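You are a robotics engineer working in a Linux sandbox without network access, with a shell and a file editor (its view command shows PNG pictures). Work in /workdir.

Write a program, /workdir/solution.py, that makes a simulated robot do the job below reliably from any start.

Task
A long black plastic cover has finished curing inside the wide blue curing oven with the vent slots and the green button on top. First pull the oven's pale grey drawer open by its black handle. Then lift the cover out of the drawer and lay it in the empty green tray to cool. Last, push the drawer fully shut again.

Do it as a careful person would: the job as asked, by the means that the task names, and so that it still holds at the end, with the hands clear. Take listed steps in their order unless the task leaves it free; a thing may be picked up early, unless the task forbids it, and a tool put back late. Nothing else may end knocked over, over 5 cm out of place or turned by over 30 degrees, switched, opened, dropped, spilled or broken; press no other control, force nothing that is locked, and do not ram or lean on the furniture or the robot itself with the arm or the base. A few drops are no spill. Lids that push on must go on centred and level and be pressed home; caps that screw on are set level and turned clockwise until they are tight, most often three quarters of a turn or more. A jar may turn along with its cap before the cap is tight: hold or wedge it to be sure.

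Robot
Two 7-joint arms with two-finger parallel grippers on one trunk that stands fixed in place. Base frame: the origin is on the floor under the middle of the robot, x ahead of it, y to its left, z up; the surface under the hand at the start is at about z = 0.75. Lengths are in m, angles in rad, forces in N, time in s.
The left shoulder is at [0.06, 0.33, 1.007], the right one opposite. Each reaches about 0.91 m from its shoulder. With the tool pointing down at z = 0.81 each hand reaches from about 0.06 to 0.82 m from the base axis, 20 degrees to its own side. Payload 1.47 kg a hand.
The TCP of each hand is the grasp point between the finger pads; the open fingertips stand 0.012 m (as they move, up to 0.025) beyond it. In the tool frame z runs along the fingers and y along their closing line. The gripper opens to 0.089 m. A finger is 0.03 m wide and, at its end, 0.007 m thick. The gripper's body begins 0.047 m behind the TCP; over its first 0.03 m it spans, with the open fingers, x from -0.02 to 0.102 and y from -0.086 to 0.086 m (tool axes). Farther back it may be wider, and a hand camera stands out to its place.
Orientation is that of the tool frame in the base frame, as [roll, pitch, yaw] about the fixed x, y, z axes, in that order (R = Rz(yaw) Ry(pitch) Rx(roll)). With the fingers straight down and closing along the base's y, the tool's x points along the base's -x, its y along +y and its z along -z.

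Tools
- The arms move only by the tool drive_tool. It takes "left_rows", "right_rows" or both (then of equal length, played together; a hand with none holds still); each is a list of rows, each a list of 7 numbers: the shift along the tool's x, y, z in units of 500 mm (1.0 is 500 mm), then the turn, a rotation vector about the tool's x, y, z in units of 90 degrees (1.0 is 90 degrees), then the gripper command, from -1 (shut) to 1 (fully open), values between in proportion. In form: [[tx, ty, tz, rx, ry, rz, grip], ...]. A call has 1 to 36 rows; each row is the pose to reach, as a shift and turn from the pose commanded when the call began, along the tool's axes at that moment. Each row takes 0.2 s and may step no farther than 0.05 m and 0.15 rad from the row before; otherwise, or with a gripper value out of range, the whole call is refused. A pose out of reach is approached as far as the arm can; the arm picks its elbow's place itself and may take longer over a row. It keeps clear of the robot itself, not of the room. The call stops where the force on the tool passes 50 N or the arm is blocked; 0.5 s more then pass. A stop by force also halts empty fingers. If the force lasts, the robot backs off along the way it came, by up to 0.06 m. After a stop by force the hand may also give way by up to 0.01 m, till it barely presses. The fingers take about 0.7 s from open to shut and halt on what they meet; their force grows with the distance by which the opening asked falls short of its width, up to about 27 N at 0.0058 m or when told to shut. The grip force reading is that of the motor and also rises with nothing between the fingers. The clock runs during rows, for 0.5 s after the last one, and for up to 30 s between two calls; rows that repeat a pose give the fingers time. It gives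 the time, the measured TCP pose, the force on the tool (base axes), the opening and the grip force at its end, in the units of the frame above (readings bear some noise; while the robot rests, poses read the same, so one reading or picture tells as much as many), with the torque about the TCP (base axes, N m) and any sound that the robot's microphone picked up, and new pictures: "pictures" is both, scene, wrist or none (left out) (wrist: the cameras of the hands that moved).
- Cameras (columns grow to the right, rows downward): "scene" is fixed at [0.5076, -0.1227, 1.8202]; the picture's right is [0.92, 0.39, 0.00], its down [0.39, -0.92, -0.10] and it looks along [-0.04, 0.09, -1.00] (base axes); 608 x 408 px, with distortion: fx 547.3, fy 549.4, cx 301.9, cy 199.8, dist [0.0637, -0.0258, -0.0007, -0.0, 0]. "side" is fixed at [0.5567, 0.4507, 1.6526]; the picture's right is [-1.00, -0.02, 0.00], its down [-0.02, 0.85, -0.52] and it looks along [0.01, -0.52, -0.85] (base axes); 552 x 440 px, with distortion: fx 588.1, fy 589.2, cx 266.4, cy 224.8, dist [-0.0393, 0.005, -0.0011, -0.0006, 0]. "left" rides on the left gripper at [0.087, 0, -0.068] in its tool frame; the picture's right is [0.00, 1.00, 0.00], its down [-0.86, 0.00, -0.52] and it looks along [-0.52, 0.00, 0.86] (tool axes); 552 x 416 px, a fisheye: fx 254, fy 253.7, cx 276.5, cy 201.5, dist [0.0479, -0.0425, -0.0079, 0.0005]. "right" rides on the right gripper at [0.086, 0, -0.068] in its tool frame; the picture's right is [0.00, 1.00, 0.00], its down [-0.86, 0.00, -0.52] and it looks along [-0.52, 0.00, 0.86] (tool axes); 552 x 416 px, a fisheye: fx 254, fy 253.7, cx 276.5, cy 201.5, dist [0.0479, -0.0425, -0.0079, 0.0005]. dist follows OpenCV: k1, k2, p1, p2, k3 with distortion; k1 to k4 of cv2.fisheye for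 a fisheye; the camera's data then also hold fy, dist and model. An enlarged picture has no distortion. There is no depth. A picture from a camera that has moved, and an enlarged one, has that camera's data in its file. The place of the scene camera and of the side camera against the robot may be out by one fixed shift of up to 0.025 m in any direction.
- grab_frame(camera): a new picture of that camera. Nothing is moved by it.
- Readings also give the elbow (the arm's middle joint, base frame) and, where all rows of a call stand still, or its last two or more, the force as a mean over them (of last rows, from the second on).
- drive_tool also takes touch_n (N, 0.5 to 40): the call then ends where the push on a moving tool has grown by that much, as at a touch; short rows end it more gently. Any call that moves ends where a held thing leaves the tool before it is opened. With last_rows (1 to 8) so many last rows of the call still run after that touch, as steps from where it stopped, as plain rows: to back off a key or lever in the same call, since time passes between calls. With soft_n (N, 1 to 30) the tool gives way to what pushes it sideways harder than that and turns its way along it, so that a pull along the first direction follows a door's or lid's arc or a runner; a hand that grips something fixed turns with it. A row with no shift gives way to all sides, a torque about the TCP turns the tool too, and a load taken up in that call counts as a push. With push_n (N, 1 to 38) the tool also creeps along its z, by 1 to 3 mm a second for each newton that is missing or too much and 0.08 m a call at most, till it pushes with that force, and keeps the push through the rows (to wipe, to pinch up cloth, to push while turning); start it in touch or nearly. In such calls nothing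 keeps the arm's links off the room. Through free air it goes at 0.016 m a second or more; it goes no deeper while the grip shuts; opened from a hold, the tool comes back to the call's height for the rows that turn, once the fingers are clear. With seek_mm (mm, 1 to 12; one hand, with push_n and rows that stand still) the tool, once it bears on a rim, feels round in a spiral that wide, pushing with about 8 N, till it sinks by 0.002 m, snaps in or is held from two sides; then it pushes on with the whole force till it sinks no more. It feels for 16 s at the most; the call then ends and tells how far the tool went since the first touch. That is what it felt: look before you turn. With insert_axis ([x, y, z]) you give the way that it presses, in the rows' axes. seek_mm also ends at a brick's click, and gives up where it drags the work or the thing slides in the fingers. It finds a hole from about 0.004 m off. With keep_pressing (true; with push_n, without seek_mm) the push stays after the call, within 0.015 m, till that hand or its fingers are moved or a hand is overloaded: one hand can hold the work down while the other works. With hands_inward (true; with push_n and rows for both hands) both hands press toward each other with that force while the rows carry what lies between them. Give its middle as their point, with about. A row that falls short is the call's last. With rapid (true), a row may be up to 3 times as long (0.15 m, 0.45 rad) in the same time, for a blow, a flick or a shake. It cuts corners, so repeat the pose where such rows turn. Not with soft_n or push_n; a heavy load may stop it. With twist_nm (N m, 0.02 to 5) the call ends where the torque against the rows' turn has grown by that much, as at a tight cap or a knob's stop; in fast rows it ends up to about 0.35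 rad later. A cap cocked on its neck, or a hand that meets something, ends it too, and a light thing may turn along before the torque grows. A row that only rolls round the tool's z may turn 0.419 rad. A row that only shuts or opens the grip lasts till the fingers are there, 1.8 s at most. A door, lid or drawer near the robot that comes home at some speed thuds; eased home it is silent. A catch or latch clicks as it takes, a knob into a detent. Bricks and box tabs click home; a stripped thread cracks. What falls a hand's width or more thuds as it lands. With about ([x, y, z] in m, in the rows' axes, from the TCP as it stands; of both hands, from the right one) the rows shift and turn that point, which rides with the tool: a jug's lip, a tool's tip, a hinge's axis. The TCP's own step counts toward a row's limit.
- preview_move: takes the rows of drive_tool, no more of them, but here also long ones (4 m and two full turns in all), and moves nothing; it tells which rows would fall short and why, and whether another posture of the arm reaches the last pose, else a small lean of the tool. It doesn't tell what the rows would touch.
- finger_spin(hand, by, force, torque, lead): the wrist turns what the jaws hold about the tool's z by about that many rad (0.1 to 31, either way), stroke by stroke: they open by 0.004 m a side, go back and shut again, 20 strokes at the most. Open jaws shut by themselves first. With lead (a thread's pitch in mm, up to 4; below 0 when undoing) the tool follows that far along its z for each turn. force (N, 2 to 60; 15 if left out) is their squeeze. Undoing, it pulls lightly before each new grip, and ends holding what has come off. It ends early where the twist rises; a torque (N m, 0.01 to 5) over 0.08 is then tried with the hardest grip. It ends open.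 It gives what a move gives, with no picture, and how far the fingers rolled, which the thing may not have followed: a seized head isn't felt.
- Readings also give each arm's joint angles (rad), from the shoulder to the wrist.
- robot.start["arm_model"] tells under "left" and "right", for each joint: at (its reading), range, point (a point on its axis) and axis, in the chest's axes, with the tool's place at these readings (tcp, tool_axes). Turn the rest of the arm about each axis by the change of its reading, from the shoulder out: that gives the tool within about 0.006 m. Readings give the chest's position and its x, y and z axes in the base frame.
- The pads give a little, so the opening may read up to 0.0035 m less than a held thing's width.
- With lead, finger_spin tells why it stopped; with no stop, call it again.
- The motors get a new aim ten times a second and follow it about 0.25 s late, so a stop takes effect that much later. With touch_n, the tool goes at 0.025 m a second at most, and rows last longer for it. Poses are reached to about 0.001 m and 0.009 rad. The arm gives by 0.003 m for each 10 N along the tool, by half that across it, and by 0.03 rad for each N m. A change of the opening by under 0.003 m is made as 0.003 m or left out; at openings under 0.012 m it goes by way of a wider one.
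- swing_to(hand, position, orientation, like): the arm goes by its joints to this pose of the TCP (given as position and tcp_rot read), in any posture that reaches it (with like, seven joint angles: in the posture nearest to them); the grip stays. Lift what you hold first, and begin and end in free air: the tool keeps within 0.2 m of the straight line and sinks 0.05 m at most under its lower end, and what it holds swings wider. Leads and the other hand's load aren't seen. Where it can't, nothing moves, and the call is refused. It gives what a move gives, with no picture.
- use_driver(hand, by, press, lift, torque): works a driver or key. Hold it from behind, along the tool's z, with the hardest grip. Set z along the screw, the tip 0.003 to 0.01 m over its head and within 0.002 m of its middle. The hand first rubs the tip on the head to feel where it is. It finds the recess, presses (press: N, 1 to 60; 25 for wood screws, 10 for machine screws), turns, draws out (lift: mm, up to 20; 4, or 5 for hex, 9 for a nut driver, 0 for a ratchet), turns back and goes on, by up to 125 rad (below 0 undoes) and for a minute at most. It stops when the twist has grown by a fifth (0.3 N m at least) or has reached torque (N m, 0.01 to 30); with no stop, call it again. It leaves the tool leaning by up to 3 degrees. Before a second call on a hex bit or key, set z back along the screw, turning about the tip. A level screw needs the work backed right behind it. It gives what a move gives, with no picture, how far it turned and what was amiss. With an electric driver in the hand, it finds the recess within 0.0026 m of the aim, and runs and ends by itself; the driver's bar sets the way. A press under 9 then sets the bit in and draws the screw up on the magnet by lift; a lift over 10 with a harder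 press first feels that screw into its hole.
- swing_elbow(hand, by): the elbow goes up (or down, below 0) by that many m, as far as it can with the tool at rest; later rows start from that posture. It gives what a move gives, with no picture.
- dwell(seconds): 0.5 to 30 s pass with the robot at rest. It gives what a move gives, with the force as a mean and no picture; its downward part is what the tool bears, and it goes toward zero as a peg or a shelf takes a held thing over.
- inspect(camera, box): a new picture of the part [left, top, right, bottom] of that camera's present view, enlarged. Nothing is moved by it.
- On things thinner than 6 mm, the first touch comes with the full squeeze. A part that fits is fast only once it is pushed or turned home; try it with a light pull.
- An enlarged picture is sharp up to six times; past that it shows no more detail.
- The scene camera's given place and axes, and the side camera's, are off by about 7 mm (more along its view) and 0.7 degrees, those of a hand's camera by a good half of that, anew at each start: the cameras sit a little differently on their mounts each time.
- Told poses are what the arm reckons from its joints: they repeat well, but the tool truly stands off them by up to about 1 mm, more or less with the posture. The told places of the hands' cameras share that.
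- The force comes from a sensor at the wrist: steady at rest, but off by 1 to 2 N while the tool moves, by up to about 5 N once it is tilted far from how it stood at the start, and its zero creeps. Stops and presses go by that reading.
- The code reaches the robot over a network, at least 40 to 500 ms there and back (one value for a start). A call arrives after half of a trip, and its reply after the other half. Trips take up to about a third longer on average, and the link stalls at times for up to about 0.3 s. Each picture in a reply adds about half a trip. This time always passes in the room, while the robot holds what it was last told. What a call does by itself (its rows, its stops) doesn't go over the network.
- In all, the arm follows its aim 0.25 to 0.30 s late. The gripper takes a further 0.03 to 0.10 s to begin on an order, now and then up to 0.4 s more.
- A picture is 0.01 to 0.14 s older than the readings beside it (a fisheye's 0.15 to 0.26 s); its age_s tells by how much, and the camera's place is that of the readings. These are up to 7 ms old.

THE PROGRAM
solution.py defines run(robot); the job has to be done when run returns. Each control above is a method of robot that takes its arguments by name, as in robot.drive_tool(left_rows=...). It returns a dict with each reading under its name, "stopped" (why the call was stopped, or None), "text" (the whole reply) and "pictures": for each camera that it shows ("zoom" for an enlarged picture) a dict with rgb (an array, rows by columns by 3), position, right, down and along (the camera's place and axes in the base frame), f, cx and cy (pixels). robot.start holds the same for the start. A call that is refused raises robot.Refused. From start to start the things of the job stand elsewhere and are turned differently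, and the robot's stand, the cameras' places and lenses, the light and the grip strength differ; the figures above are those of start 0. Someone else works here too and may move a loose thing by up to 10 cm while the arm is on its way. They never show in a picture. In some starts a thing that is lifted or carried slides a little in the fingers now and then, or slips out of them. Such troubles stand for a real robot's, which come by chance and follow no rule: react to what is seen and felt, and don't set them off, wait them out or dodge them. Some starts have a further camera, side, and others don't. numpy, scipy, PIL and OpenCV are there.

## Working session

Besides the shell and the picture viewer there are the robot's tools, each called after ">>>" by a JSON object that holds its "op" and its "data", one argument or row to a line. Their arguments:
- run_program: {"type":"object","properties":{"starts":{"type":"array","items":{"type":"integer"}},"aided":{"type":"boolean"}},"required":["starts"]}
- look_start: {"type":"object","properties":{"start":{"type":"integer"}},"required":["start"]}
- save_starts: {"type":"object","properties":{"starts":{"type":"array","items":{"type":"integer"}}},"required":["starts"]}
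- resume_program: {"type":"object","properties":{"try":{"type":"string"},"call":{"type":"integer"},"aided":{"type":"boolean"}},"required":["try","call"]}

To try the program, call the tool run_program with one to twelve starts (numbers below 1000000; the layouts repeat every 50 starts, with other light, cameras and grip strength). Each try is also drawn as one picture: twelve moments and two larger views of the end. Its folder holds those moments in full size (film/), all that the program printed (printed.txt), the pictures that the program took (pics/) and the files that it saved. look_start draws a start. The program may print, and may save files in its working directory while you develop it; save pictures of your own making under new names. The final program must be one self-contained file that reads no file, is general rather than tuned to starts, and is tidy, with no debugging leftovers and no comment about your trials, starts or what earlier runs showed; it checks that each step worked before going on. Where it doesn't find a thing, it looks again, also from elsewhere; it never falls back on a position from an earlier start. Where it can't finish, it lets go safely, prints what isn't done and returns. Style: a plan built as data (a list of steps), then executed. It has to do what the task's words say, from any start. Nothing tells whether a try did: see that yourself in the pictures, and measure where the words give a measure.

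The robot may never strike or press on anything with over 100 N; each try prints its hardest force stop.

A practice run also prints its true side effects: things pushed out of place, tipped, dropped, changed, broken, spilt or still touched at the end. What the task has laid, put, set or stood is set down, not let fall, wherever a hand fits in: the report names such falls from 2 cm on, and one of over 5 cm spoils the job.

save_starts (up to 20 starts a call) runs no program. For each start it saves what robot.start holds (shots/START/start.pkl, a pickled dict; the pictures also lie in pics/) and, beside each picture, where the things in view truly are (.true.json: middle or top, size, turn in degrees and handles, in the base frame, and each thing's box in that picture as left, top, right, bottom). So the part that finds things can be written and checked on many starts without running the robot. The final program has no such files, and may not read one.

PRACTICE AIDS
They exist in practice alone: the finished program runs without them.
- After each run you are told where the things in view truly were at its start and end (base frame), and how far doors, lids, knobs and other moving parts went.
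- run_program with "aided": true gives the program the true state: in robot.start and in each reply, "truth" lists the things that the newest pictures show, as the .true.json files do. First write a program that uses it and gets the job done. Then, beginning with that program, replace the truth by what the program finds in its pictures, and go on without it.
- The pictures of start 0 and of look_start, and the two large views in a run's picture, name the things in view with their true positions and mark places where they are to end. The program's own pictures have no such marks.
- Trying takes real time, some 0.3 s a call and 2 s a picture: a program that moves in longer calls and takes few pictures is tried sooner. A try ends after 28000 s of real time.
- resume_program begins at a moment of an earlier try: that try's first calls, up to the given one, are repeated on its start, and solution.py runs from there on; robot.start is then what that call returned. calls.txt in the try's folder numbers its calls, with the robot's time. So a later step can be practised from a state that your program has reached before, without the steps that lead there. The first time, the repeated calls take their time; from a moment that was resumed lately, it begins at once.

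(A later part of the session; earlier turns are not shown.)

View /workdir/dev/ends_037.png

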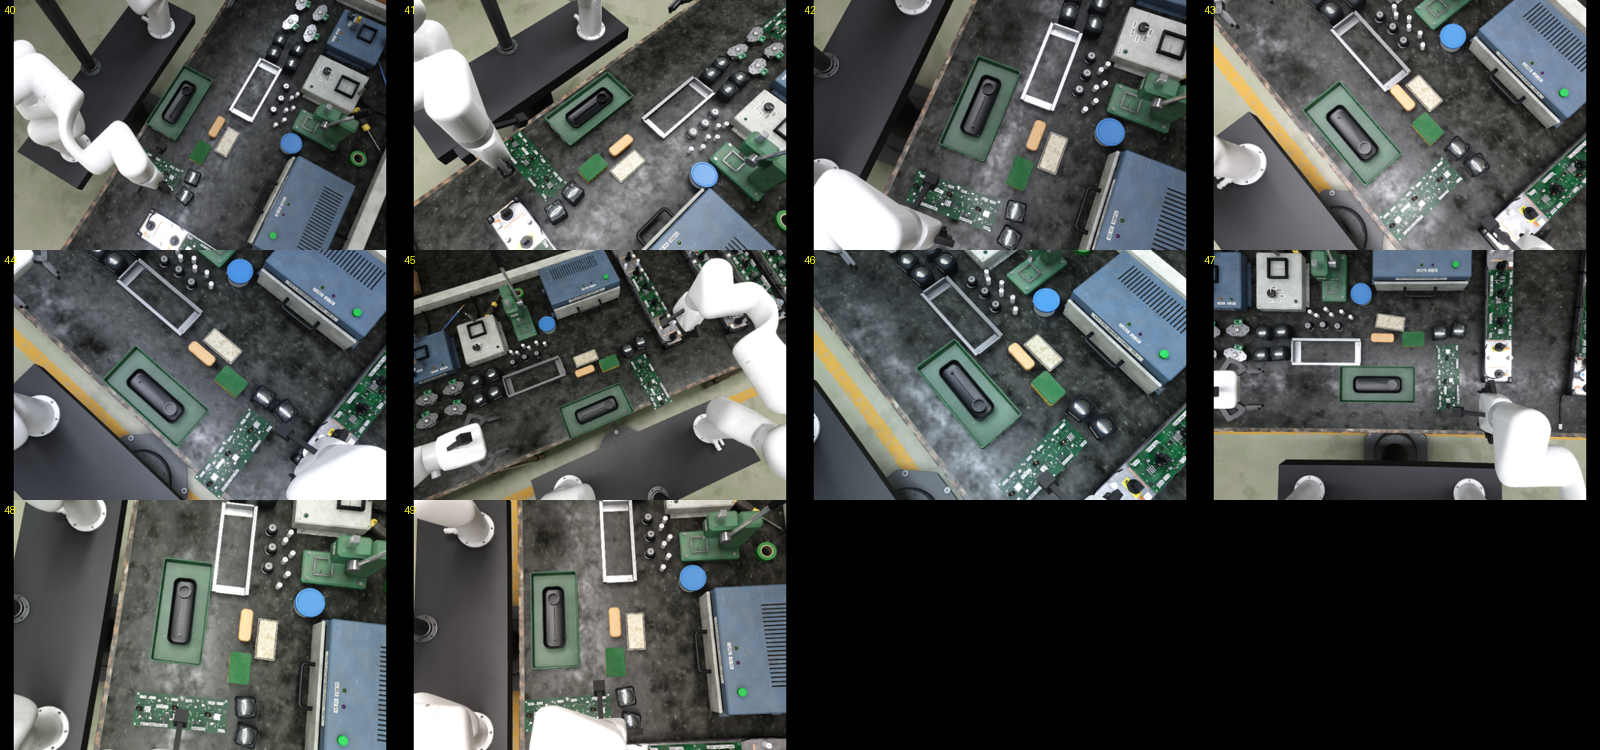

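```bash
cd /workdir && sed -n 1,420p solution.py
```

```text
"""Open the curing oven's drawer, lay the cover in the green tray, shut the drawer."""
import contextlib
import functools
import itertools
from dataclasses import dataclass, replace

import cv2
import numpy as np
from scipy.ndimage import map_coordinates
from scipy.spatial.transform import Rotation

X, Y, Z = np.eye(3)
BENCH = 0.75
FULL_OPENING = 0.0887


class Trouble(Exception):
    """A step did not work and cannot be retried any further."""


# ---------------------------------------------------------------- geometry

def unit(v):
    return v / (np.linalg.norm(v, axis=-1, keepdims=True) + 1e-12)


def turn(axis, degrees):
    return Rotation.from_rotvec(np.radians(degrees) * np.asarray(axis, float)).as_matrix()


def aim(fingers, across):
    """Tool axes with z along `fingers` and x as near to `across` as can be."""
    z = unit(np.asarray(fingers, float))
    x = unit(across - z * (across @ z))
    return np.c_[x, np.cross(z, x), z]


def placed(points, pose):
    """Points of a thing's own frame in the base frame; pose is (x, y, yaw), or many of them."""
    pose = np.asarray(pose, float)[..., None, :]
    c, s = np.cos(pose[..., 2]), np.sin(pose[..., 2])
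    x = c * points[:, 0] - s * points[:, 1] + pose[..., 0]
    y = s * points[:, 0] + c * points[:, 1] + pose[..., 1]
    return np.stack([x, y, np.broadcast_to(points[:, 2], x.shape)], -1)


def rectangle(half, pose):
    """Corners of a rectangle with these half sizes (x, y) at a pose."""
    return placed(np.r_[half, 0] * [(1, 1, 0), (1, -1, 0), (-1, -1, 0), (-1, 1, 0)], pose)


def box_edges(low, high, step=0.006):
    """Points along the twelve edges of a box."""
    ticks = [np.linspace(a, b, max(2, int(np.ceil((b - a) / step)) + 1)) for a, b in zip(low, high)]
    points = np.stack(np.meshgrid(*ticks, indexing="ij"), -1).reshape(-1, 3)
    return points[(np.isclose(points, low) | np.isclose(points, high)).sum(1) >= 2]


def tip_reach(opening):
    """How far the fingertips stand beyond the TCP at this opening."""
    return np.sqrt(0.055 ** 2 - (opening / 2 - 0.0089) ** 2) - 0.030


def gripper_boxes(opening):
    """Boxes round the two fingers, and round the rest of the gripper, in tool axes."""
    tip, half, link = tip_reach(opening), opening / 2, 0.053 + 0.39 * opening
    fingers = [((-0.015, half, tip - 0.013), (0.015, half + 0.007, tip)),
               ((-0.016, half, tip - 0.045), (0.016, half + 0.0135, tip - 0.013))]
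    body = [((-0.017, half, tip - 0.058), (0.017, half + 0.02, tip - 0.04)),
            ((-0.017, half, tip - 0.07), (0.017, (link + half + 0.02) / 2, tip - 0.055)),
            ((-0.008, half, tip - 0.09), (0.008, link, tip - 0.068)),
            ((-0.028, 0, -0.1), (0.028, 0.054, -0.044)),
            ((-0.039, 0, -0.2), (0.039, 0.054, -0.1)),
            ((-0.06, 0, -0.135), (0, 0.018, -0.083)),
            ((0.065, 0, -0.105), (0.11, 0.016, -0.048))]
    return [[box_edges(*box) * (1, side, 1) for box in part for side in (1, -1)] for part in (fingers, body)]


# ---------------------------------------------------------------- what the things look like

@dataclass
class Edge:
    """Points of an edge, the way it runs, the way `cue` rises across it, and whence it is seen."""
    cue: str
    points: np.ndarray
    along: np.ndarray
    rising: np.ndarray
    facing: np.ndarray


def straight(cue, start, end, count, rising, facing=Z):
    points = np.linspace(start, end, count)
    return Edge(cue, points, *(np.tile(v, (count, 1)) for v in (unit(points[-1] - points[0]), rising, facing)))


def outline(cue, sign, length, width, corner, top, foot=None, taper=0.0):
    """The sides of a rounded rectangle that is long in y; `sign` is 1 where the cue is higher outside.

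    With `foot` it is the silhouette: the top of the far sides and the foot, set in by `taper`, of the near ones.
    """
    edges = []
    for out, run, depth, span in ((X, Y, width, length), (Y, X, length, width)):
        reach = span / 2 - corner
        for n in (out, -out):
            for z, inset, facing in ([(top, 0, Z)] if foot is None else [(top, 0, -n), (foot, taper, n)]):
                middle = n * (depth / 2 - inset) + z * Z
                edges.append(straight(cue, middle - reach * run, middle + reach * run,
                                      int(reach / 0.008) + 3, sign * n, facing))
    return edges


def disc(cue, radius, z):
    """The four quarters of a circle inside which the cue is higher."""
    edges = []
    for angles in np.linspace(0, 2 * np.pi, 16, endpoint=False).reshape(4, 4):
        out = np.c_[np.cos(angles), np.sin(angles), 0 * angles]
        edges.append(Edge(cue, radius * out + z * Z, np.cross(Z, out), -out, np.tile(Z, (4, 1))))
    return edges


@dataclass
class Kind:
    """A kind of thing: its edges in its own frame (z from its foot) and its size."""
    name: str
    edges: list
    width: float = 0.0
    length: float = 0.0
    height: float = 0.0
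    score: float = 0.5

    @property
    def period(self):
        """The least turn, in degrees, after which it looks the same."""
        return 90 if self.width == self.length else 180

    @property
    def footprint(self):
        """Half sizes of the ground that it takes up, alone and with the fingers at its sides."""
        return np.array([(self.width / 2, self.length / 2), (self.width / 2 + 0.0135, 0.016)])


@dataclass(eq=False)
class Thing:
    kind: Kind
    pose: np.ndarray
    foot: float = BENCH

    def point(self, x=0.0, y=0.0, z=0.0):
        return placed(np.array([[x, y, z + self.foot]]), self.pose)[0]

    @property
    def axes(self):
        return turn(Z, np.degrees(self.pose[2]))

    def local(self, points):
        return (points - self.point()) @ self.axes

    def corners(self, margin=0.0):
        return rectangle(self.kind.footprint[0] + margin, self.pose) + self.foot * Z

    def rim(self):
        corners = self.corners()
        return np.concatenate([np.linspace(a, b, 30) for a, b in zip(corners, np.roll(corners, 1, 0))])

    def solid(self, margin=0.0):
        x, y = self.kind.footprint[0] + margin
        return self, (-x, -y), (x, y), self.kind.height


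# The oven's frame lies on the bench under the middle of the shut handle, x into the oven.
HANDLE_Z, HANDLE_HALF, HANDLE_BAR, TRAVEL = 0.052, 0.066, 0.0116, 0.17
PLATE_FRONT, PLATE_BACK, PLATE_HALF, PLATE_FOOT, PLATE_TOP = 0.035, 0.045, 0.178, 0.008, 0.086
OVEN_FRONT, OVEN_BACK, OVEN_HALF, OVEN_TOP = 0.047, 0.27, 0.184, 0.125
PAN_BACK, PAN_HALF, PAN_FLOOR, PAN_LIP = 0.227, 0.167, 0.019, 0.030
TRAY_FLOOR = 0.004

HOUSING_EDGES = (
    [straight("tone", (OVEN_FRONT, -0.08, z), (OVEN_FRONT, 0.08, z), 10, s * Z, -X) for z, s in ((0.095, 1), (0.114, -1))]
    + [straight("tone", (OVEN_FRONT, s * 0.094, 0.1), (OVEN_FRONT, s * 0.094, 0.109), 4, -s * Y, -X) for s in (-1, 1)]
    + [straight("blue", (0.07, s * OVEN_HALF, OVEN_TOP), (0.2, s * OVEN_HALF, OVEN_TOP), 8, -s * Y, -s * Y) for s in (-1, 1)])
PLATE_EDGES = (
    [straight("tone", (PLATE_FRONT, -0.16, PLATE_FOOT), (PLATE_FRONT, 0.16, PLATE_FOOT), 16, Z, -X),
     straight("tone", (PLATE_BACK, -0.16, PLATE_TOP), (PLATE_BACK, 0.16, PLATE_TOP), 16, -X)]
    + [straight("tone", (PLATE_FRONT, s * PLATE_HALF, 0.018), (PLATE_FRONT, s * PLATE_HALF, 0.076), 7, -s * Y, -X) for s in (-1, 1)])

OVEN = Kind("oven", HOUSING_EDGES + PLATE_EDGES, score=0.4)
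DRAWER = Kind("drawer", PLATE_EDGES)
COVER = Kind("cover", outline("tone", 1, 0.198, 0.067, 0.02, 0.021, 0), 0.07, 0.2, 0.022, 0.65)
TRAY = Kind("tray", outline("green", -1, 0.312, 0.152, 0.015, 0.03, 0), 0.15, 0.31, 0.03, 0.35)
PAD = Kind("pad", outline("tone", -1, 0.121, 0.06, 0.008, 0.012), 0.06, 0.12, 0.014, 0.6)
LAMP = Kind("lamp head", disc("tone", 0.02, 0.051) + outline("tone", 1, 0.057, 0.057, 0.01, 0.044, 0, 0.0015),
            0.056, 0.056, 0.056, 0.41)
SPONGE = Kind("sponge", outline("green", -1, 0.089, 0.059, 0.01, 0.031, 0.024), 0.06, 0.09, 0.031)
BOARD = Kind("circuit board", outline("green", -1, 0.269, 0.096, 0.03, 0.005), 0.096, 0.27, 0.025, 0.35)
BRUSH = Kind("brush", [edge for cue in ("warm", "tone") for edge in outline(cue, -1, 0.096, 0.0365, 0.012, 0.032, 0.019)],
             0.036, 0.096, 0.034)


# ---------------------------------------------------------------- seeing

ROUGH_SPANS = (0.012, 0.009, 0.006, 0.004, 0.003, 0.002)
FINE_SPANS = (0.003, 0.002, 0.002)


class View:
    """One picture of a hand's camera. `mount` is that camera's shared error of place and axes."""

    def __init__(self, reply, side, mount):
        picture = reply["pictures"][side]
        self.mount = mount
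        self.told = (np.array(picture["position"], float), np.c_[picture["right"], picture["down"], picture["along"]])
        self.focal = np.array([picture["f"], picture["fy"]])
        self.centre = np.array([picture["cx"], picture["cy"]])
        self.lens = np.array(picture["dist"][:4])
        rgb = cv2.GaussianBlur(picture["rgb"].astype(np.float32), (0, 0), 0.8)
        grey = rgb.mean(2)
        plain = rgb[(np.ptp(rgb, axis=2) < 0.25 * grey) & (grey > 20) & (grey < 230)]
        red, green, blue = np.moveaxis(np.log(rgb * (plain.mean() / plain.mean(0)) + 12), 2, 0)
        self.cues = {"tone": np.log(grey + 12), "green": 2 * (green - np.maximum(red, blue)),
                     "blue": 1.5 * (blue - red), "warm": 1.5 * (red - blue)}
        self.tool = np.array(reply[side + "_position"]), Rotation.from_euler("xyz", reply[side + "_tcp_rot"]).as_matrix()
        self.free = np.ones(grey.shape, np.uint8)
        fingers, body = gripper_boxes(max(reply[side + "_width"], 0))
        for box in fingers + body[:8]:
            self.hide(box @ self.tool[1].T + self.tool[0])

    def hide(self, points):
        """Disregard the part of the picture that a solid with these corners fills."""
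        pixels, ahead = self.project(points)
        if ahead.sum() > 2:
            hull = cv2.convexHull(pixels[ahead].astype(np.int32))
            cv2.fillConvexPoly(self.free, hull, 0)
            cv2.polylines(self.free, [hull], True, 0, 24)

    @property
    def eye(self):
        return self.told[0] + self.told[1] @ self.mount[:3]

    def project(self, points):
        """Pixels of points of the base frame, and whether they lie within the lens's field."""
        local = (points - self.eye) @ (self.told[1] @ Rotation.from_rotvec(self.mount[3:]).as_matrix())
        radius = np.hypot(local[..., 0], local[..., 1]) + 1e-9
        angle = np.arctan2(radius, local[..., 2])
        bent = np.minimum(angle, 1.3)
        bent = bent * np.polyval([*self.lens[::-1], 1], bent * bent)
        return local[..., :2] * (bent / radius)[..., None] * self.focal + self.centre, angle < 1.3

    def shows(self, pixels):
        column, row = np.moveaxis(np.rint(pixels).astype(int), -1, 0)
        rows, columns = self.free.shape
        inside = (column > 2) & (column < columns - 3) & (row > 2) & (row < rows - 3)
        inside &= np.hypot(column - self.centre[0], row - self.centre[1]) < 1.04 * self.focal[0]
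        return inside & (self.free[row.clip(0, rows - 1), column.clip(0, columns - 1)] > 0)

    def sample(self, cue, pixels):
        return map_coordinates(self.cues[cue], [pixels[..., 1], pixels[..., 0]], order=1, mode="nearest")

    def faces(self, points, facing):
        return ((self.eye - points) * facing).sum(-1) > 0


def match(views, kind, poses, foot, spread):
    """How well the kind's edges show at each pose, from -1 to 1; an edge no view shows counts as 0."""
    turns = poses * (0, 0, 1)
    total, weight = np.zeros(len(poses)), np.zeros(len(poses))
    for edge in kind.edges:
        points = placed(edge.points + foot * Z, poses)
        rising, facing = placed(edge.rising, turns), placed(edge.facing, turns)
        rise, seen, due = 0.0, 0.0, 0.0
        for view in views:
            high, low = (view.project(points + s * spread * rising)[0] for s in (1, -1))
            faces = view.faces(points, facing)
            good = faces & view.shows(high) & view.shows(low)
            rise += (np.tanh((view.sample(edge.cue, high) - view.sample(edge.cue, low)) / 0.35) * good).sum(1)
            seen += good.sum(1)
            due += faces.mean(1) / len(views)
        total += due * rise / np.maximum(seen, 0.6 * len(edge.points))
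        weight += due
    return total / weight


def search(views, kind, middle, reach, yaws, foot=BENCH, step=0.008, count=1, trust=0.0):
    """Up to `count` things of this kind within `reach` (x, y) of `middle` (x, y, yaw), best first.

    `trust` is the score that a pose gains by agreeing with `middle`.
    """
    def rate(poses, *spreads):
        agreement = np.exp(-(((poses - middle) / (0.008, 0.008, 0.15)) ** 2).sum(1))
        return np.mean([match(views, kind, poses, foot, spread) for spread in spreads], 0) + trust * agreement

    ticks = [step * np.arange(-round(r / step), round(r / step) + 1) for r in reach]
    centres = placed(np.array(list(itertools.product(*ticks, [0]))), middle)
    poses = np.array([centres + (0, 0, middle[2] + yaw) for yaw in np.radians(yaws)])
    scores = np.array([rate(layer, 0.8 * step) for layer in poses])
    leaders = scores.max(0).argsort()[-16 * count:]
    seeds = poses[scores.argmax(0)[leaders], leaders]
    nudges = np.array(list(itertools.product((-1, 0, 1), repeat=3))) * (step / 2, step / 2, 0.07)
    for size in (1, 0.7, 0.5, 0.3, 0.15):
        near = seeds[:, None] + size * nudges
        scores = rate(near.reshape(-1, 3), 0.0015, 0.004).reshape(len(seeds), -1)
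        seeds = near[np.arange(len(seeds)), scores.argmax(1)]
    things = []
    for score, pose in sorted(zip(scores.max(1), seeds), key=lambda entry: -entry[0]):
        if score > kind.score and all(np.hypot(*(pose - thing.pose)[:2]) > 0.8 * kind.width for thing in things):
            things.append(Thing(kind, pose, foot))
    return things[:count]


def edge_pixels(view, thing, span):
    """Where the thing's edges really lie in a view: model points, pixels, normals and pixels per metre."""
    parts = []
    steps = np.linspace(-1, 1, 41)
    for edge in thing.kind.edges:
        own = edge.points + thing.foot * Z
        points = placed(own, thing.pose)
        along, rising, facing = (v @ thing.axes.T for v in (edge.along, edge.rising, edge.facing))
        pixels = view.project(points)[0]
        normal = unit(view.project(points + 1e-3 * along)[0] - pixels)[:, ::-1] * (1, -1)
        normal *= np.sign(((view.project(points + 1e-3 * rising)[0] - pixels) * normal).sum(1))[:, None]
        scale = view.focal[0] / np.linalg.norm(points - view.eye, axis=1)
        line = pixels[:, None] + (np.maximum(2, span * scale)[:, None] * steps)[..., None] * normal[:, None]
        high, low = (view.sample(edge.cue, line + s * normal[:, None]) for s in (0.7, -0.7))
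        slope = np.exp(high / 2) - np.exp(low / 2) if edge.cue == "tone" else high - low
        peak = (slope * np.exp(-0.5 * steps ** 2)).argmax(1)
        at = np.arange(len(peak)), peak
        good = (peak > 0) & (peak < len(steps) - 1) & ((high - low)[at] > 0.06)
        good &= view.shows(line[at]) & view.faces(points, facing)
        parts.append([own[good], line[at][good], normal[good], scale[good]])
    return [np.concatenate(column) for column in zip(*parts)]


def refine(views, things, blocks, spans=FINE_SPANS):
    """Adjust `blocks` (things' poses, cameras' mounts) in place till the things' edges fit the views."""
    stiffness = np.concatenate([(20, 20, 2) if len(b) == 3 else (150, 150, 150, 100, 100, 100) for b in blocks])
    prior = np.concatenate([b if len(b) == 3 else np.zeros(6) for b in blocks])
    for span in spans:
        seen = [(view, thing, *edge_pixels(view, thing, span)) for view in views for thing in things]

        def misses():
            return np.concatenate([((view.project(placed(own, thing.pose))[0] - pixels) * normal).sum(1) / scale * 1e3
                                   for view, thing, own, pixels, normal, scale in seen])

        miss, slopes = misses(), []
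        for block in blocks:
            for i in range(len(block)):
                block[i] += 1e-5
                slopes.append((misses() - miss) / 1e-5)
                block[i] -= 1e-5
        slopes, change = np.array(slopes).T, np.zeros(len(prior))
        offset = np.concatenate(blocks) - prior
        for softness in (400 * span, 300 * span, 300 * span):
            weighted = slopes.T / (1 + ((miss + slopes @ change) / softness) ** 2)
            change = -np.linalg.solve(weighted @ slopes + np.diag(stiffness ** 2), weighted @ miss + stiffness ** 2 * offset)
        for block, part in zip(blocks, np.split(change, np.cumsum([len(b) for b in blocks])[:-1])):
            block += part


class BenchMap:
    """A grid that tells where the bench is bare and how high things stand; unknown ones count as tall as wide."""
    CELL, TALL = 0.002, 0.12

    def __init__(self, views, things, oven):
        self.origin = oven.point()[:2] - (0.62, 0.5)
        cells = self.cells = np.moveaxis(np.indices((340, 450)), 0, -1) * self.CELL + self.origin
        points = np.dstack([cells, np.full(cells.shape[:2], BENCH)])
        busy, weight = 1.6e-3, 1e-3
        for view in views:
            pixels = view.project(points)[0]
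            off = np.linalg.norm(cells - view.eye[:2], axis=2)
            seen = view.shows(pixels) & (off < 0.3)
            tone, green, warm = (cv2.medianBlur(view.sample(cue, pixels), 5) for cue in ("tone", "green", "warm"))
            tone = cv2.morphologyEx(tone, cv2.MORPH_OPEN, np.ones((3, 3)))
            rough = cv2.morphologyEx(tone, cv2.MORPH_GRADIENT, np.ones((5, 5)))
            unlike = np.max([rough / 0.42, green / 0.25, abs(warm) / 0.35, (np.median(tone[seen]) - tone) / 0.75], 0)
            trust = seen * np.exp(-(off / 0.13) ** 2)
            busy, weight = busy + unlike.clip(0, 1.6) * trust, weight + trust
        _, labels, stats, _ = cv2.connectedComponentsWithStats((busy > weight).astype(np.uint8))
        bare = ((labels == 0) | (stats[labels, cv2.CC_STAT_AREA] < 20)).astype(np.uint8)
        for thing in things:
            self.paint(bare, thing.corners(0.014), 1)
        bare = cv2.morphologyEx(bare, cv2.MORPH_OPEN, cv2.getStructuringElement(cv2.MORPH_ELLIPSE, (17, 17)))
        _, labels, stats, _ = cv2.connectedComponentsWithStats(bare)
        unknown = (labels != 1 + stats[1:, cv2.CC_STAT_AREA].argmax()).astype(np.uint8)
        for front, half in ((PLATE_FRONT - 0.025, OVEN_HALF), (-HANDLE_BAR / 2, HANDLE_HALF)):
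            self.paint(unknown, np.array([oven.point(x, y) for x in (front, OVEN_BACK) for y in (-half, half)]), 1)
        _, labels, stats, _ = cv2.connectedComponentsWithStats(unknown)
        self.clutter = unknown * np.minimum(np.sqrt(stats[labels, cv2.CC_STAT_AREA]) * self.CELL, self.TALL)

    def index(self, points):
        return np.rint((points[..., :2] - self.origin) / self.CELL).astype(int).clip(0, (339, 449))

    def paint(self, grid, corners, value):
        cv2.fillConvexPoly(grid, cv2.convexHull(self.index(corners)[:, ::-1].astype(np.int32)), value)

    def heights(self, things):
        grid = np.zeros(self.clutter.shape, np.float32)
        for thing in sorted(things, key=lambda thing: thing.kind.height):
            self.paint(grid, thing.corners(), thing.kind.height)
        return np.maximum(grid, self.clutter.astype(np.float32))

    def under(self, grid, halves, axes):
        """For each cell, the grid's highest value under rectangles of these half sizes centred on it."""
        size = int(np.hypot(*halves.max(0)) / self.CELL) + 1
        offsets = np.moveaxis(np.indices((2 * size + 1,) * 2) - size, 0, -1) * self.CELL
        kernel = (abs(offsets @ axes[:2, :2])[:, :, None] <= halves).all(-1).any(-1)
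        return cv2.dilate(grid, kernel.astype(np.uint8), borderValue=self.TALL)


# ---------------------------------------------------------------- planning grips and ways

SHOULDER = np.array([0.06, -0.33, 1.007])
ARM_LENGTH = 0.645
DOWN = np.c_[Y, X, -Z]


def stretch(position, axes):
    """How far the right arm's wrist joint is from its shoulder in this tool pose."""
    wrist = position - 0.247 * axes[:, 2] - SHOULDER
    along = wrist @ axes[:, 2]
    return np.hypot(along, np.linalg.norm(wrist - along * axes[:, 2]) - 0.076)
```

```bash
cd /workdir && sed -n 421,820p solution.py
```

```text
def within_reach(position, axes, spare=0.008):
    """The position, drawn level toward the shoulder as far as the arm needs."""
    while stretch(position, axes) > ARM_LENGTH - spare:
        position = position + 0.002 * unit((SHOULDER - position) * (1, 1, 0))
    return position


def slanted_axes(oven, point, beyond, tilts):
    """Tool axes tilted toward the oven no more than is needed to reach a point with the place `beyond` the TCP."""
    for tilt in tilts:
        axes = oven.axes @ turn(Y, -tilt) @ DOWN
        if stretch(point - beyond * axes[:, 2], axes) < ARM_LENGTH - 0.01:
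            break
    return axes


def clearances(points, solids):
    """Least distance from the points to each solid (frame, low corner, high corner, top); below 0 inside it."""
    distances = []
    for frame, low, high, top in solids:
        local = frame.local(np.atleast_2d(points))
        gap = np.c_[np.maximum(low - local[:, :2], local[:, :2] - high), local[:, 2] - top]
        distances.append((np.linalg.norm(gap.clip(0), axis=1) + gap.max(1).clip(None, 0)).min())
    return np.array(distances)


@functools.lru_cache(None)
def gripper_points(opening):
    return [np.vstack(part) for part in gripper_boxes(opening)]


def gripper_room(position, axes, opening, solids):
    """Clearances of the gripper; the fingers, which only nudge, are allowed nearer than its body."""
    fingers, body = (part @ axes.T + position for part in gripper_points(round(opening, 3)))
    return np.minimum(clearances(fingers, solids) + 0.006, clearances(body, solids))


@dataclass
class Grip:
    """Fingers closing along a thing's x on something `width` wide at `spot`, their tips `depth` over its foot.

    They come down `opening` apart and `bias` off the middle. The hand leans about the closing line
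    by `lean` and across it by `cant`; all this is turned about the thing's middle by `heading` (degrees).
    """
    spot: tuple
    width: float
    opening: float
    depth: float
    lean: float = 0.0
    cant: float = 0.0
    bias: float = 0.0
    heading: float = 0.0

    def at(self, thing):
        """The TCP's position and axes for this grip on the thing."""
        canted = turn(Y, -self.cant)
        axes = canted @ turn(X, self.lean) @ DOWN
        lowest = (-0.015 * np.clip(self.lean / 15, -1, 1), 0, tip_reach(self.width))
        position = np.array([self.spot[0] + self.bias, self.spot[1], 0.015]) - axes @ lowest
        tips = np.array([(x, y * (w / 2 + 0.007), tip_reach(w))
                         for x in (-0.015, 0.015) for y in (-1, 1) for w in (self.opening, self.width)])
        position += canted[:, 2] * (self.depth - (tips @ axes.T + position)[:, 2].min()) / canted[2, 2]
        frame = thing.axes @ turn(Z, self.heading)
        return thing.point() + frame @ position, frame @ axes

    def settled(self):
        """The same hold once the thing has lined up with the pads and lies flat."""
        return replace(self, cant=0.0, bias=0.0, opening=self.width)

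    def reaches(self, goal):
        """Whether the hand can set the held thing down there."""
        return stretch(*self.settled().at(goal)) < ARM_LENGTH - 0.002

    def pose_under(self, hand):
        """The pose of the thing that the hand holds in this grip."""
        yaw = np.arctan2(hand.axes[1, 1], hand.axes[0, 1]) - np.radians(self.heading)
        offset = self.settled().at(Thing(None, np.array([0, 0, yaw])))[0]
        return np.r_[(hand.position - offset)[:2], yaw]

    @property
    def place(self):
        """What the grips on the same wall of a thing have in common."""
        return round(self.spot[0] / 0.03), round(self.heading / 90)

    @property
    def release(self):
        """The opening that frees the thing."""
        return max(self.width + 0.008, 0.02)


def pinches(kind):
    """Ways to take an open shell by one of its long walls or by its right end wall, each with a cost."""
    for side, lean, cant, shift in itertools.product((-1, 1), range(-20, 56, 5), np.arange(-15, 23, 2.5), (-0.03, 0, 0.02)):
        pries = cant * side > 0
        yield ((cant / 10) ** 2 * (2.5 if pries else 1) + (lean / 35) ** 2 + (shift / 0.04) ** 2,
               Grip((side * (kind.width / 2 - 0.001), shift), 0.003, 0.019, 0.005, lean, cant))
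    for lean, cant in itertools.product(np.arange(0, 51, 2.5), (0, -5, -10)):
        yield (3 + (cant / 7) ** 2 + (lean / 35) ** 2,
               Grip((kind.length / 2 - 0.001, -0.008 * min(lean / 15, 1)), 0.003, 0.016, 0.005, lean, cant, heading=-90))


def straddles(kind):
    """Ways to take a thing across its width, each with a cost above that of a good pinch; askew ones reach farther."""
    gaps = (0.003, 0.006, 0.009)
    shifts = (0, -0.015, -0.03) if kind.length > 0.1 else (0,)
    depth = max(0.002, kind.height - 0.032)
    for lean, near, far, shift, askew in itertools.product(range(0, 51, 5), gaps, gaps, shifts, (0, 5, 10)):
        slope = np.tan(np.radians(askew))
        opening = kind.width + near + far + 0.03 * slope
        if opening < FULL_OPENING:
            yield (10 + (lean / 30) ** 2 + (0.003 / near) ** 2 + (0.003 / far) ** 2 + (shift / 0.02) ** 2 + 1.5 * askew,
                   Grip((-shift * slope, shift), kind.width, opening, depth, lean, bias=(far - near) / 2, heading=-askew))


def best_grip(options, thing, goal, solids):
    """The cheapest grip that is in reach and clear of the solids, both at the thing and at its goal."""
    ranked = []
    for cost, grip in options:
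        position, axes = grip.at(thing)
        reach = max(stretch(position, axes), stretch(position + 0.04 * Z, axes) - 0.003)
        if reach < ARM_LENGTH - 0.002:
            reach = max(reach, stretch(*grip.settled().at(goal)))
            ranked.append((cost + (max(0, reach - 0.625) / 0.015) ** 2 + 20 * (reach > ARM_LENGTH - 0.002), grip))
    best, least = None, np.inf
    for cost, grip in sorted(ranked, key=lambda entry: entry[0]):
        if cost > least:
            break
        room = np.minimum(*(gripper_room(*grip.at(thing), opening, solids) for opening in (grip.opening, grip.width)))
        if room.min() > 0.005:
            room = np.r_[room, gripper_room(*grip.settled().at(goal), grip.release, solids) + 0.004]
            cost += (((0.016 - room).clip(0) / 0.006) ** 2).sum()
            if cost < least:
                best, least = grip, cost
    return best


def way_out(cover, grip, oven, walls):
    """Hand poses that take the held cover to where the walls leave it room, and then up over them."""
    position, axes = grip.settled().at(cover)
    shell = box_edges((-0.035, -0.09, 0), (0.035, 0.09, cover.kind.height), 0.02)
    held = (placed(shell + cover.foot * Z, cover.pose) - position) @ axes
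    position = grip.at(cover)[0] + 0.02 * Z
    askew = np.degrees(oven.pose[2] - cover.pose[2])
    options = []
    for shift, straighten, cant in itertools.product(np.arange(-0.09, 0.041, 0.005), (0, 0.5, 1), {grip.cant, 0.0}):
        axes = turn(Z, straighten * askew) @ replace(grip, cant=cant).at(cover)[1]
        low = position + shift * oven.axes[:, 0]
        room = min(*clearances(held @ axes.T + low, walls), *gripper_room(low, axes, grip.width, walls))
        over = [max(0, stretch(low + rise * Z, axes) - ARM_LENGTH + 0.004) for rise in (0, 0.09)]
        cost = 20 * max(0, 0.008 - room) - min(room, 0.025) + 10 * over[0] + 0.5 * over[1]
        options.append((cost + 0.03 * abs(shift) + 2e-5 * straighten * abs(askew), low, axes))
    _, low, axes = min(options, key=lambda option: option[0])
    for tilt in range(0, 26, 5):
        tilted = turn(oven.axes[:, 1], -tilt) @ axes
        high = np.r_[low[:2], BENCH + PLATE_TOP + 0.035 - (held @ tilted.T)[:, 2].min()]
        if stretch(high, tilted) < ARM_LENGTH - 0.004:
            break
    return (low, axes), (high, tilted)


# ---------------------------------------------------------------- making room for the drawer

WANTED_TRAVEL = 0.155
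UNDER_HANDLE = 0.04
SPAN = 0.07


def free_travel(oven, thing):
    """How far the drawer can come out before its front or its handle meets the thing."""
    rim = oven.local(thing.rim())
    fronts = [(PLATE_HALF, PLATE_FRONT)] + [(HANDLE_HALF, -HANDLE_BAR / 2)] * (thing.kind.height > UNDER_HANDLE)
    return min(front - rim[abs(rim[:, 1]) < half + 0.003, 0].max(initial=-1) for half, front in fronts) - 0.004


def squared(thing, yaw):
    """The thing turned, by the least angle, till it looks as it would at `yaw`."""
    period = np.radians(thing.kind.period)
    return replace(thing, pose=np.r_[thing.pose[:2], yaw + period * np.round((thing.pose[2] - yaw) / period)])


def apart(thing, other):
    """How far a thing's corners lie from those of the same thing at another pose."""
    return np.linalg.norm(thing.corners() - other.corners(), axis=1).max()


def poses_round(pose, radius):
    """The pose, and then those within the radius and 12 degrees of it, the nearest first."""
    ticks = 0.004 * np.arange(-20, 21)
    offsets = np.array(list(itertools.product(ticks, ticks, np.radians((0, -4, -8, -12)))))
    sizes = np.hypot(np.hypot(*offsets.T[:2]), 0.05 * offsets[:, 2])
    return pose + offsets[sizes.argsort()[:(sizes < radius).sum()]]


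def best_route(bench, thing, heights, ends, extra=0.0):
    """Cost, three points and lift of the straight or right-angled route that is lowest, barest and shortest."""
    start = np.broadcast_to(thing.pose[:2], ends.shape)
    bends = [(start + ends) / 2, np.c_[ends[:, 0], start[:, 1]], np.c_[start[:, 0], ends[:, 1]]]
    routes = np.array([np.stack([start, bend, ends], 1) for bend in bends])
    legs = np.diff(routes, axis=2)
    points = routes[:, :, :2] + np.linspace(0, 1, 30).reshape(-1, 1, 1, 1, 1) * legs
    away = np.minimum(*(np.linalg.norm(points - end[:, None], axis=-1) for end in (start, ends))) > 0.007
    cells = bench.index(points)
    crossed = away * bench.under(heights, thing.kind.footprint + 0.001, thing.axes)[cells[..., 0], cells[..., 1]]
    lifts = crossed.max((0, 3)) + 0.012
    costs = (np.linalg.norm(legs, axis=3) * (2 + 10 * (crossed > 0).mean(0))).sum(2) + 10 * lifts + extra
    best = np.unravel_index(costs.argmin(), costs.shape)
    return costs[best], routes[best], lifts[best]


def parking(bench, thing, others, zones):
    """The cheapest bare place in reach outside the zones: its cost, its pose and the ground covered on the way.

    A zone is given by its corners and the height up to which a thing may stay in it.
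    """
    heights, banned = bench.heights(others), np.zeros(bench.clutter.shape, np.float32)
    for corners, height in zones:
        if thing.kind.height > height:
            bench.paint(banned, corners, 1)
    footprint = thing.kind.footprint
    fits = bench.under(heights, footprint + 0.002, thing.axes) == 0
    spare = cv2.distanceTransform(fits.astype(np.uint8), cv2.DIST_L2, 3) * bench.CELL
    fits &= bench.under(banned, footprint[:1] + 0.004, thing.axes) == 0
    fits &= np.linalg.norm(bench.cells - SHOULDER[:2], axis=2) < max(0.69, np.linalg.norm(thing.pose[:2] - SHOULDER[:2]))
    if not fits.any():
        return np.inf, thing.pose, []
    nearest = np.linalg.norm(bench.cells[fits] - thing.pose[:2], axis=1).argsort()
    chosen = np.r_[nearest[:600], nearest[600:5000:7]]
    cost, route, _ = best_route(bench, thing, heights, bench.cells[fits][chosen], 40 * (0.008 - spare[fits][chosen]).clip(0))
    poses = np.c_[route, np.full(3, thing.pose[2])]
    return cost, poses[2], [(np.vstack(rectangle(half + 0.002, poses[leg:leg + 2])), 0) for half in footprint for leg in (0, 1)]


def after(things, moves):
    return [replace(thing, pose=moves.get(index, thing.pose)) for index, thing in enumerate(things)]


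def clear_away(bench, things, index, zones, yaw, neighbours=()):
    """Cost and moves {index: pose}, in order, that take one thing out of the zones; neighbours may give way first."""
    options = []
    for ousted in (group for count in range(len(neighbours) + 1) for group in itertools.combinations(neighbours, count)):
        others = [thing for i, thing in enumerate(things) if i != index and i not in ousted]
        cost, pose, ground = parking(bench, squared(things[index], yaw), others, zones)
        moves = {}
        for i in ousted:
            more, move = clear_away(bench, after(things, moves), i, zones + ground, yaw)
            cost, moves = cost + more, {**moves, **move}
        options.append((cost + 0.25, {**moves, index: pose}))
    return min(options, key=lambda option: option[0])


def make_room(bench, things, oven):
    """The moves (thing, pose) that best trade the drawer's travel against handling other things."""
    least, best = np.inf, {}
    for travel, cost in ((0.165, 0.0), (WANTED_TRAVEL, 0.3), (0.145, 2.0), (0.135, 4.0)):
        zones = [(rectangle((travel - PLATE_FRONT, PLATE_HALF), oven.pose), 0),
                 (rectangle((travel + 0.09, HANDLE_HALF), oven.pose), UNDER_HANDLE)]
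        moves = {}
        for index in sorted(range(len(things)), key=lambda i: -things[i].pose[1]):
            loose = [i for i, thing in enumerate(things) if thing.kind.width < SPAN and i not in moves]
            if cost < least and index in loose and free_travel(oven, things[index]) < travel:
                gaps = clearances(things[index].corners(), [things[i].solid() for i in loose])
                neighbours = [i for i, gap in zip(loose, gaps) if gap < 0.05 and i != index]
                more, extra = clear_away(bench, after(things, moves), index, zones, oven.pose[2], neighbours)
                cost, moves = cost + more, {**moves, **extra}
        if cost < least:
            least, best = cost, moves
    return [(things[index], pose) for index, pose in best.items()]


# ---------------------------------------------------------------- the hands

CRUISE = 0.92
HOVER = 0.11
OVERHEAD = turn(X, 20) @ DOWN
FORWARD = turn(Y, -38) @ aim(-Z, -X)
SIDELONG = turn(X, -68) @ aim(-Z, -Y)
SWING_PLACE = np.array([0.52, -0.15, 1.05])
EASY_POSTURE = [-0.5, 0.4, 1.0, 1.8, -0.3, 1.4, -1.1]
STRAIGHT_ELBOW = 0.4


class Miss(Trouble):
    """One attempt went wrong in a way that another look and another attempt can mend."""


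class Hand:
    """One arm, moved along straight lines."""

    def __init__(self, robot, side):
        self.robot, self.side, self.reply = robot, side, robot.start
        self.opening = self.last_opening = FULL_OPENING
        self.mount = np.zeros(6)

    @property
    def position(self):
        return np.array(self.reply[self.side + "_position"])

    @property
    def axes(self):
        return Rotation.from_euler("xyz", self.reply[self.side + "_tcp_rot"]).as_matrix()

    @property
    def width(self):
        return self.reply[self.side + "_width"]

    def drive(self, position=None, axes=None, opening=None, step=0.035, settle=0, **options):
        """Go straight to a pose, but never to full stretch; returns why the move was stopped, or None."""
        position = self.position if position is None else position
        axes = self.axes if axes is None else axes
        if self.side == "right":
            position = within_reach(position, axes, 0.001)
        self.opening = self.opening if opening is None else min(opening, FULL_OPENING)
        self.last_opening = self.opening or self.last_opening
        grip = float(2 * self.opening / FULL_OPENING - 1)
        while True:
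            shift = (position - self.position) @ self.axes
            twist = Rotation.from_matrix(self.axes.T @ axes).as_rotvec()
            count = int(max(np.linalg.norm(shift) / step, np.linalg.norm(twist) / 0.12)) + 1
            shares = [min(1, row / count) for row in range(1, count + settle + 1)]
            rows = [[*map(float, share * np.r_[shift / 0.5, twist / (np.pi / 2)]), grip] for share in shares[:36]]
            before = self.position
            self.reply = self.robot.drive_tool(**{self.side + "_rows": rows}, **options)
            if self.reply["stopped"] or count <= 36 or np.linalg.norm(self.position - before) < 0.01:
                return self.reply["stopped"]

    def move(self, position=None, axes=None, opening=None, **options):
        """A move through free air, which has to arrive."""
        stopped = self.drive(position, axes, opening, **options)
        if stopped:
            raise Miss(stopped)
        if position is not None and np.linalg.norm(self.position - position) > 0.015:
            raise Miss("the hand did not get where it was sent")

    def feel(self, position, axes=None, force=5, step=0.005):
        """Creep toward a pose till something is touched; returns how far short of it the hand is."""
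        way = unit(position - self.position)
        self.drive(position, axes, step=step, touch_n=force)
        return (position - self.position) @ way

    def rise(self, height):
        if self.position[2] < height - 0.005:
            self.move(within_reach(np.r_[self.position[:2], height], self.axes))

    def unwind(self):
        """Swing the arm, high over the bench, to an easy posture if its shoulder or its elbow is heading for its end."""
        first, second, _, elbow = self.reply[self.side + "_joint angles"][:4]
        if second < 0 and abs(first) > 1.3 or elbow < STRAIGHT_ELBOW:
            self.drive(within_reach(np.r_[self.position[:2], max(self.position[2], CRUISE)], self.axes))
            self.drive(SWING_PLACE, DOWN)
            with contextlib.suppress(self.robot.Refused):
                self.reply = self.robot.swing_to(hand=self.side, position=SWING_PLACE.tolist(), like=EASY_POSTURE,
                                                 orientation=Rotation.from_matrix(DOWN).as_euler("xyz").tolist())

    def travel(self, position, axes, opening=None):
        """Go, with empty fingers, to a pose over the top of everything on the bench."""
        self.unwind()
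        position = within_reach(position, axes)
        if np.linalg.norm((position - self.position)[:2]) > 0.03:
            self.rise(CRUISE)
        if position[2] < CRUISE - 0.015:
            self.move(within_reach(np.r_[position[:2], np.clip(self.position[2], CRUISE, 0.95)], axes), axes, opening)
        self.move(position, axes, opening, settle=2)

    def view(self):
        picture = self.robot.grab_frame(camera=self.side)
        return View({**self.reply, "pictures": picture["pictures"]}, self.side, self.mount)

    def look_from(self, position, axes):
        self.travel(position, axes, FULL_OPENING)
        return self.view()

    def holds(self, width):
        """Whether the fingers are shut on a thing this wide, which may be squashed."""
        return self.opening == 0 and min(width / 2, 0.01) < self.width < width + 0.008

    def check_hold(self, width):
        if not self.holds(width):
            raise Miss("the thing slipped out of the fingers")

    def carry(self, position, axes, width, step=0.02, **options):
        self.move(position, axes, step=step, **options)
        self.check_hold(width)

    def let_go(self):
        """Set down whatever is held, open the fingers as far as they were before the grip and rise clear."""
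        self.drive(settle=3)
        if self.opening == 0 and self.width > 0.0015:
            self.feel(np.r_[self.position[:2], BENCH + 0.02])
            self.drive(opening=max(self.last_opening, 0.02), settle=2)
        self.drive(within_reach(np.r_[self.position[:2], max(self.position[2], CRUISE)], self.axes), step=0.015)


# ---------------------------------------------------------------- the job

OVEN_LOOKOUTS = [(0.58, -0.07, 1.02), (0.55, -0.3, 1.02), (0.5, 0.13, 1.02), (0.42, -0.07, 1.05)]
BENCH_LOOKOUTS = [(-0.14, -0.2), (-0.34, -0.14), (-0.32, 0.1), (-0.15, 0.02)]
ALL_WAYS = range(-100, 80, 10)
```

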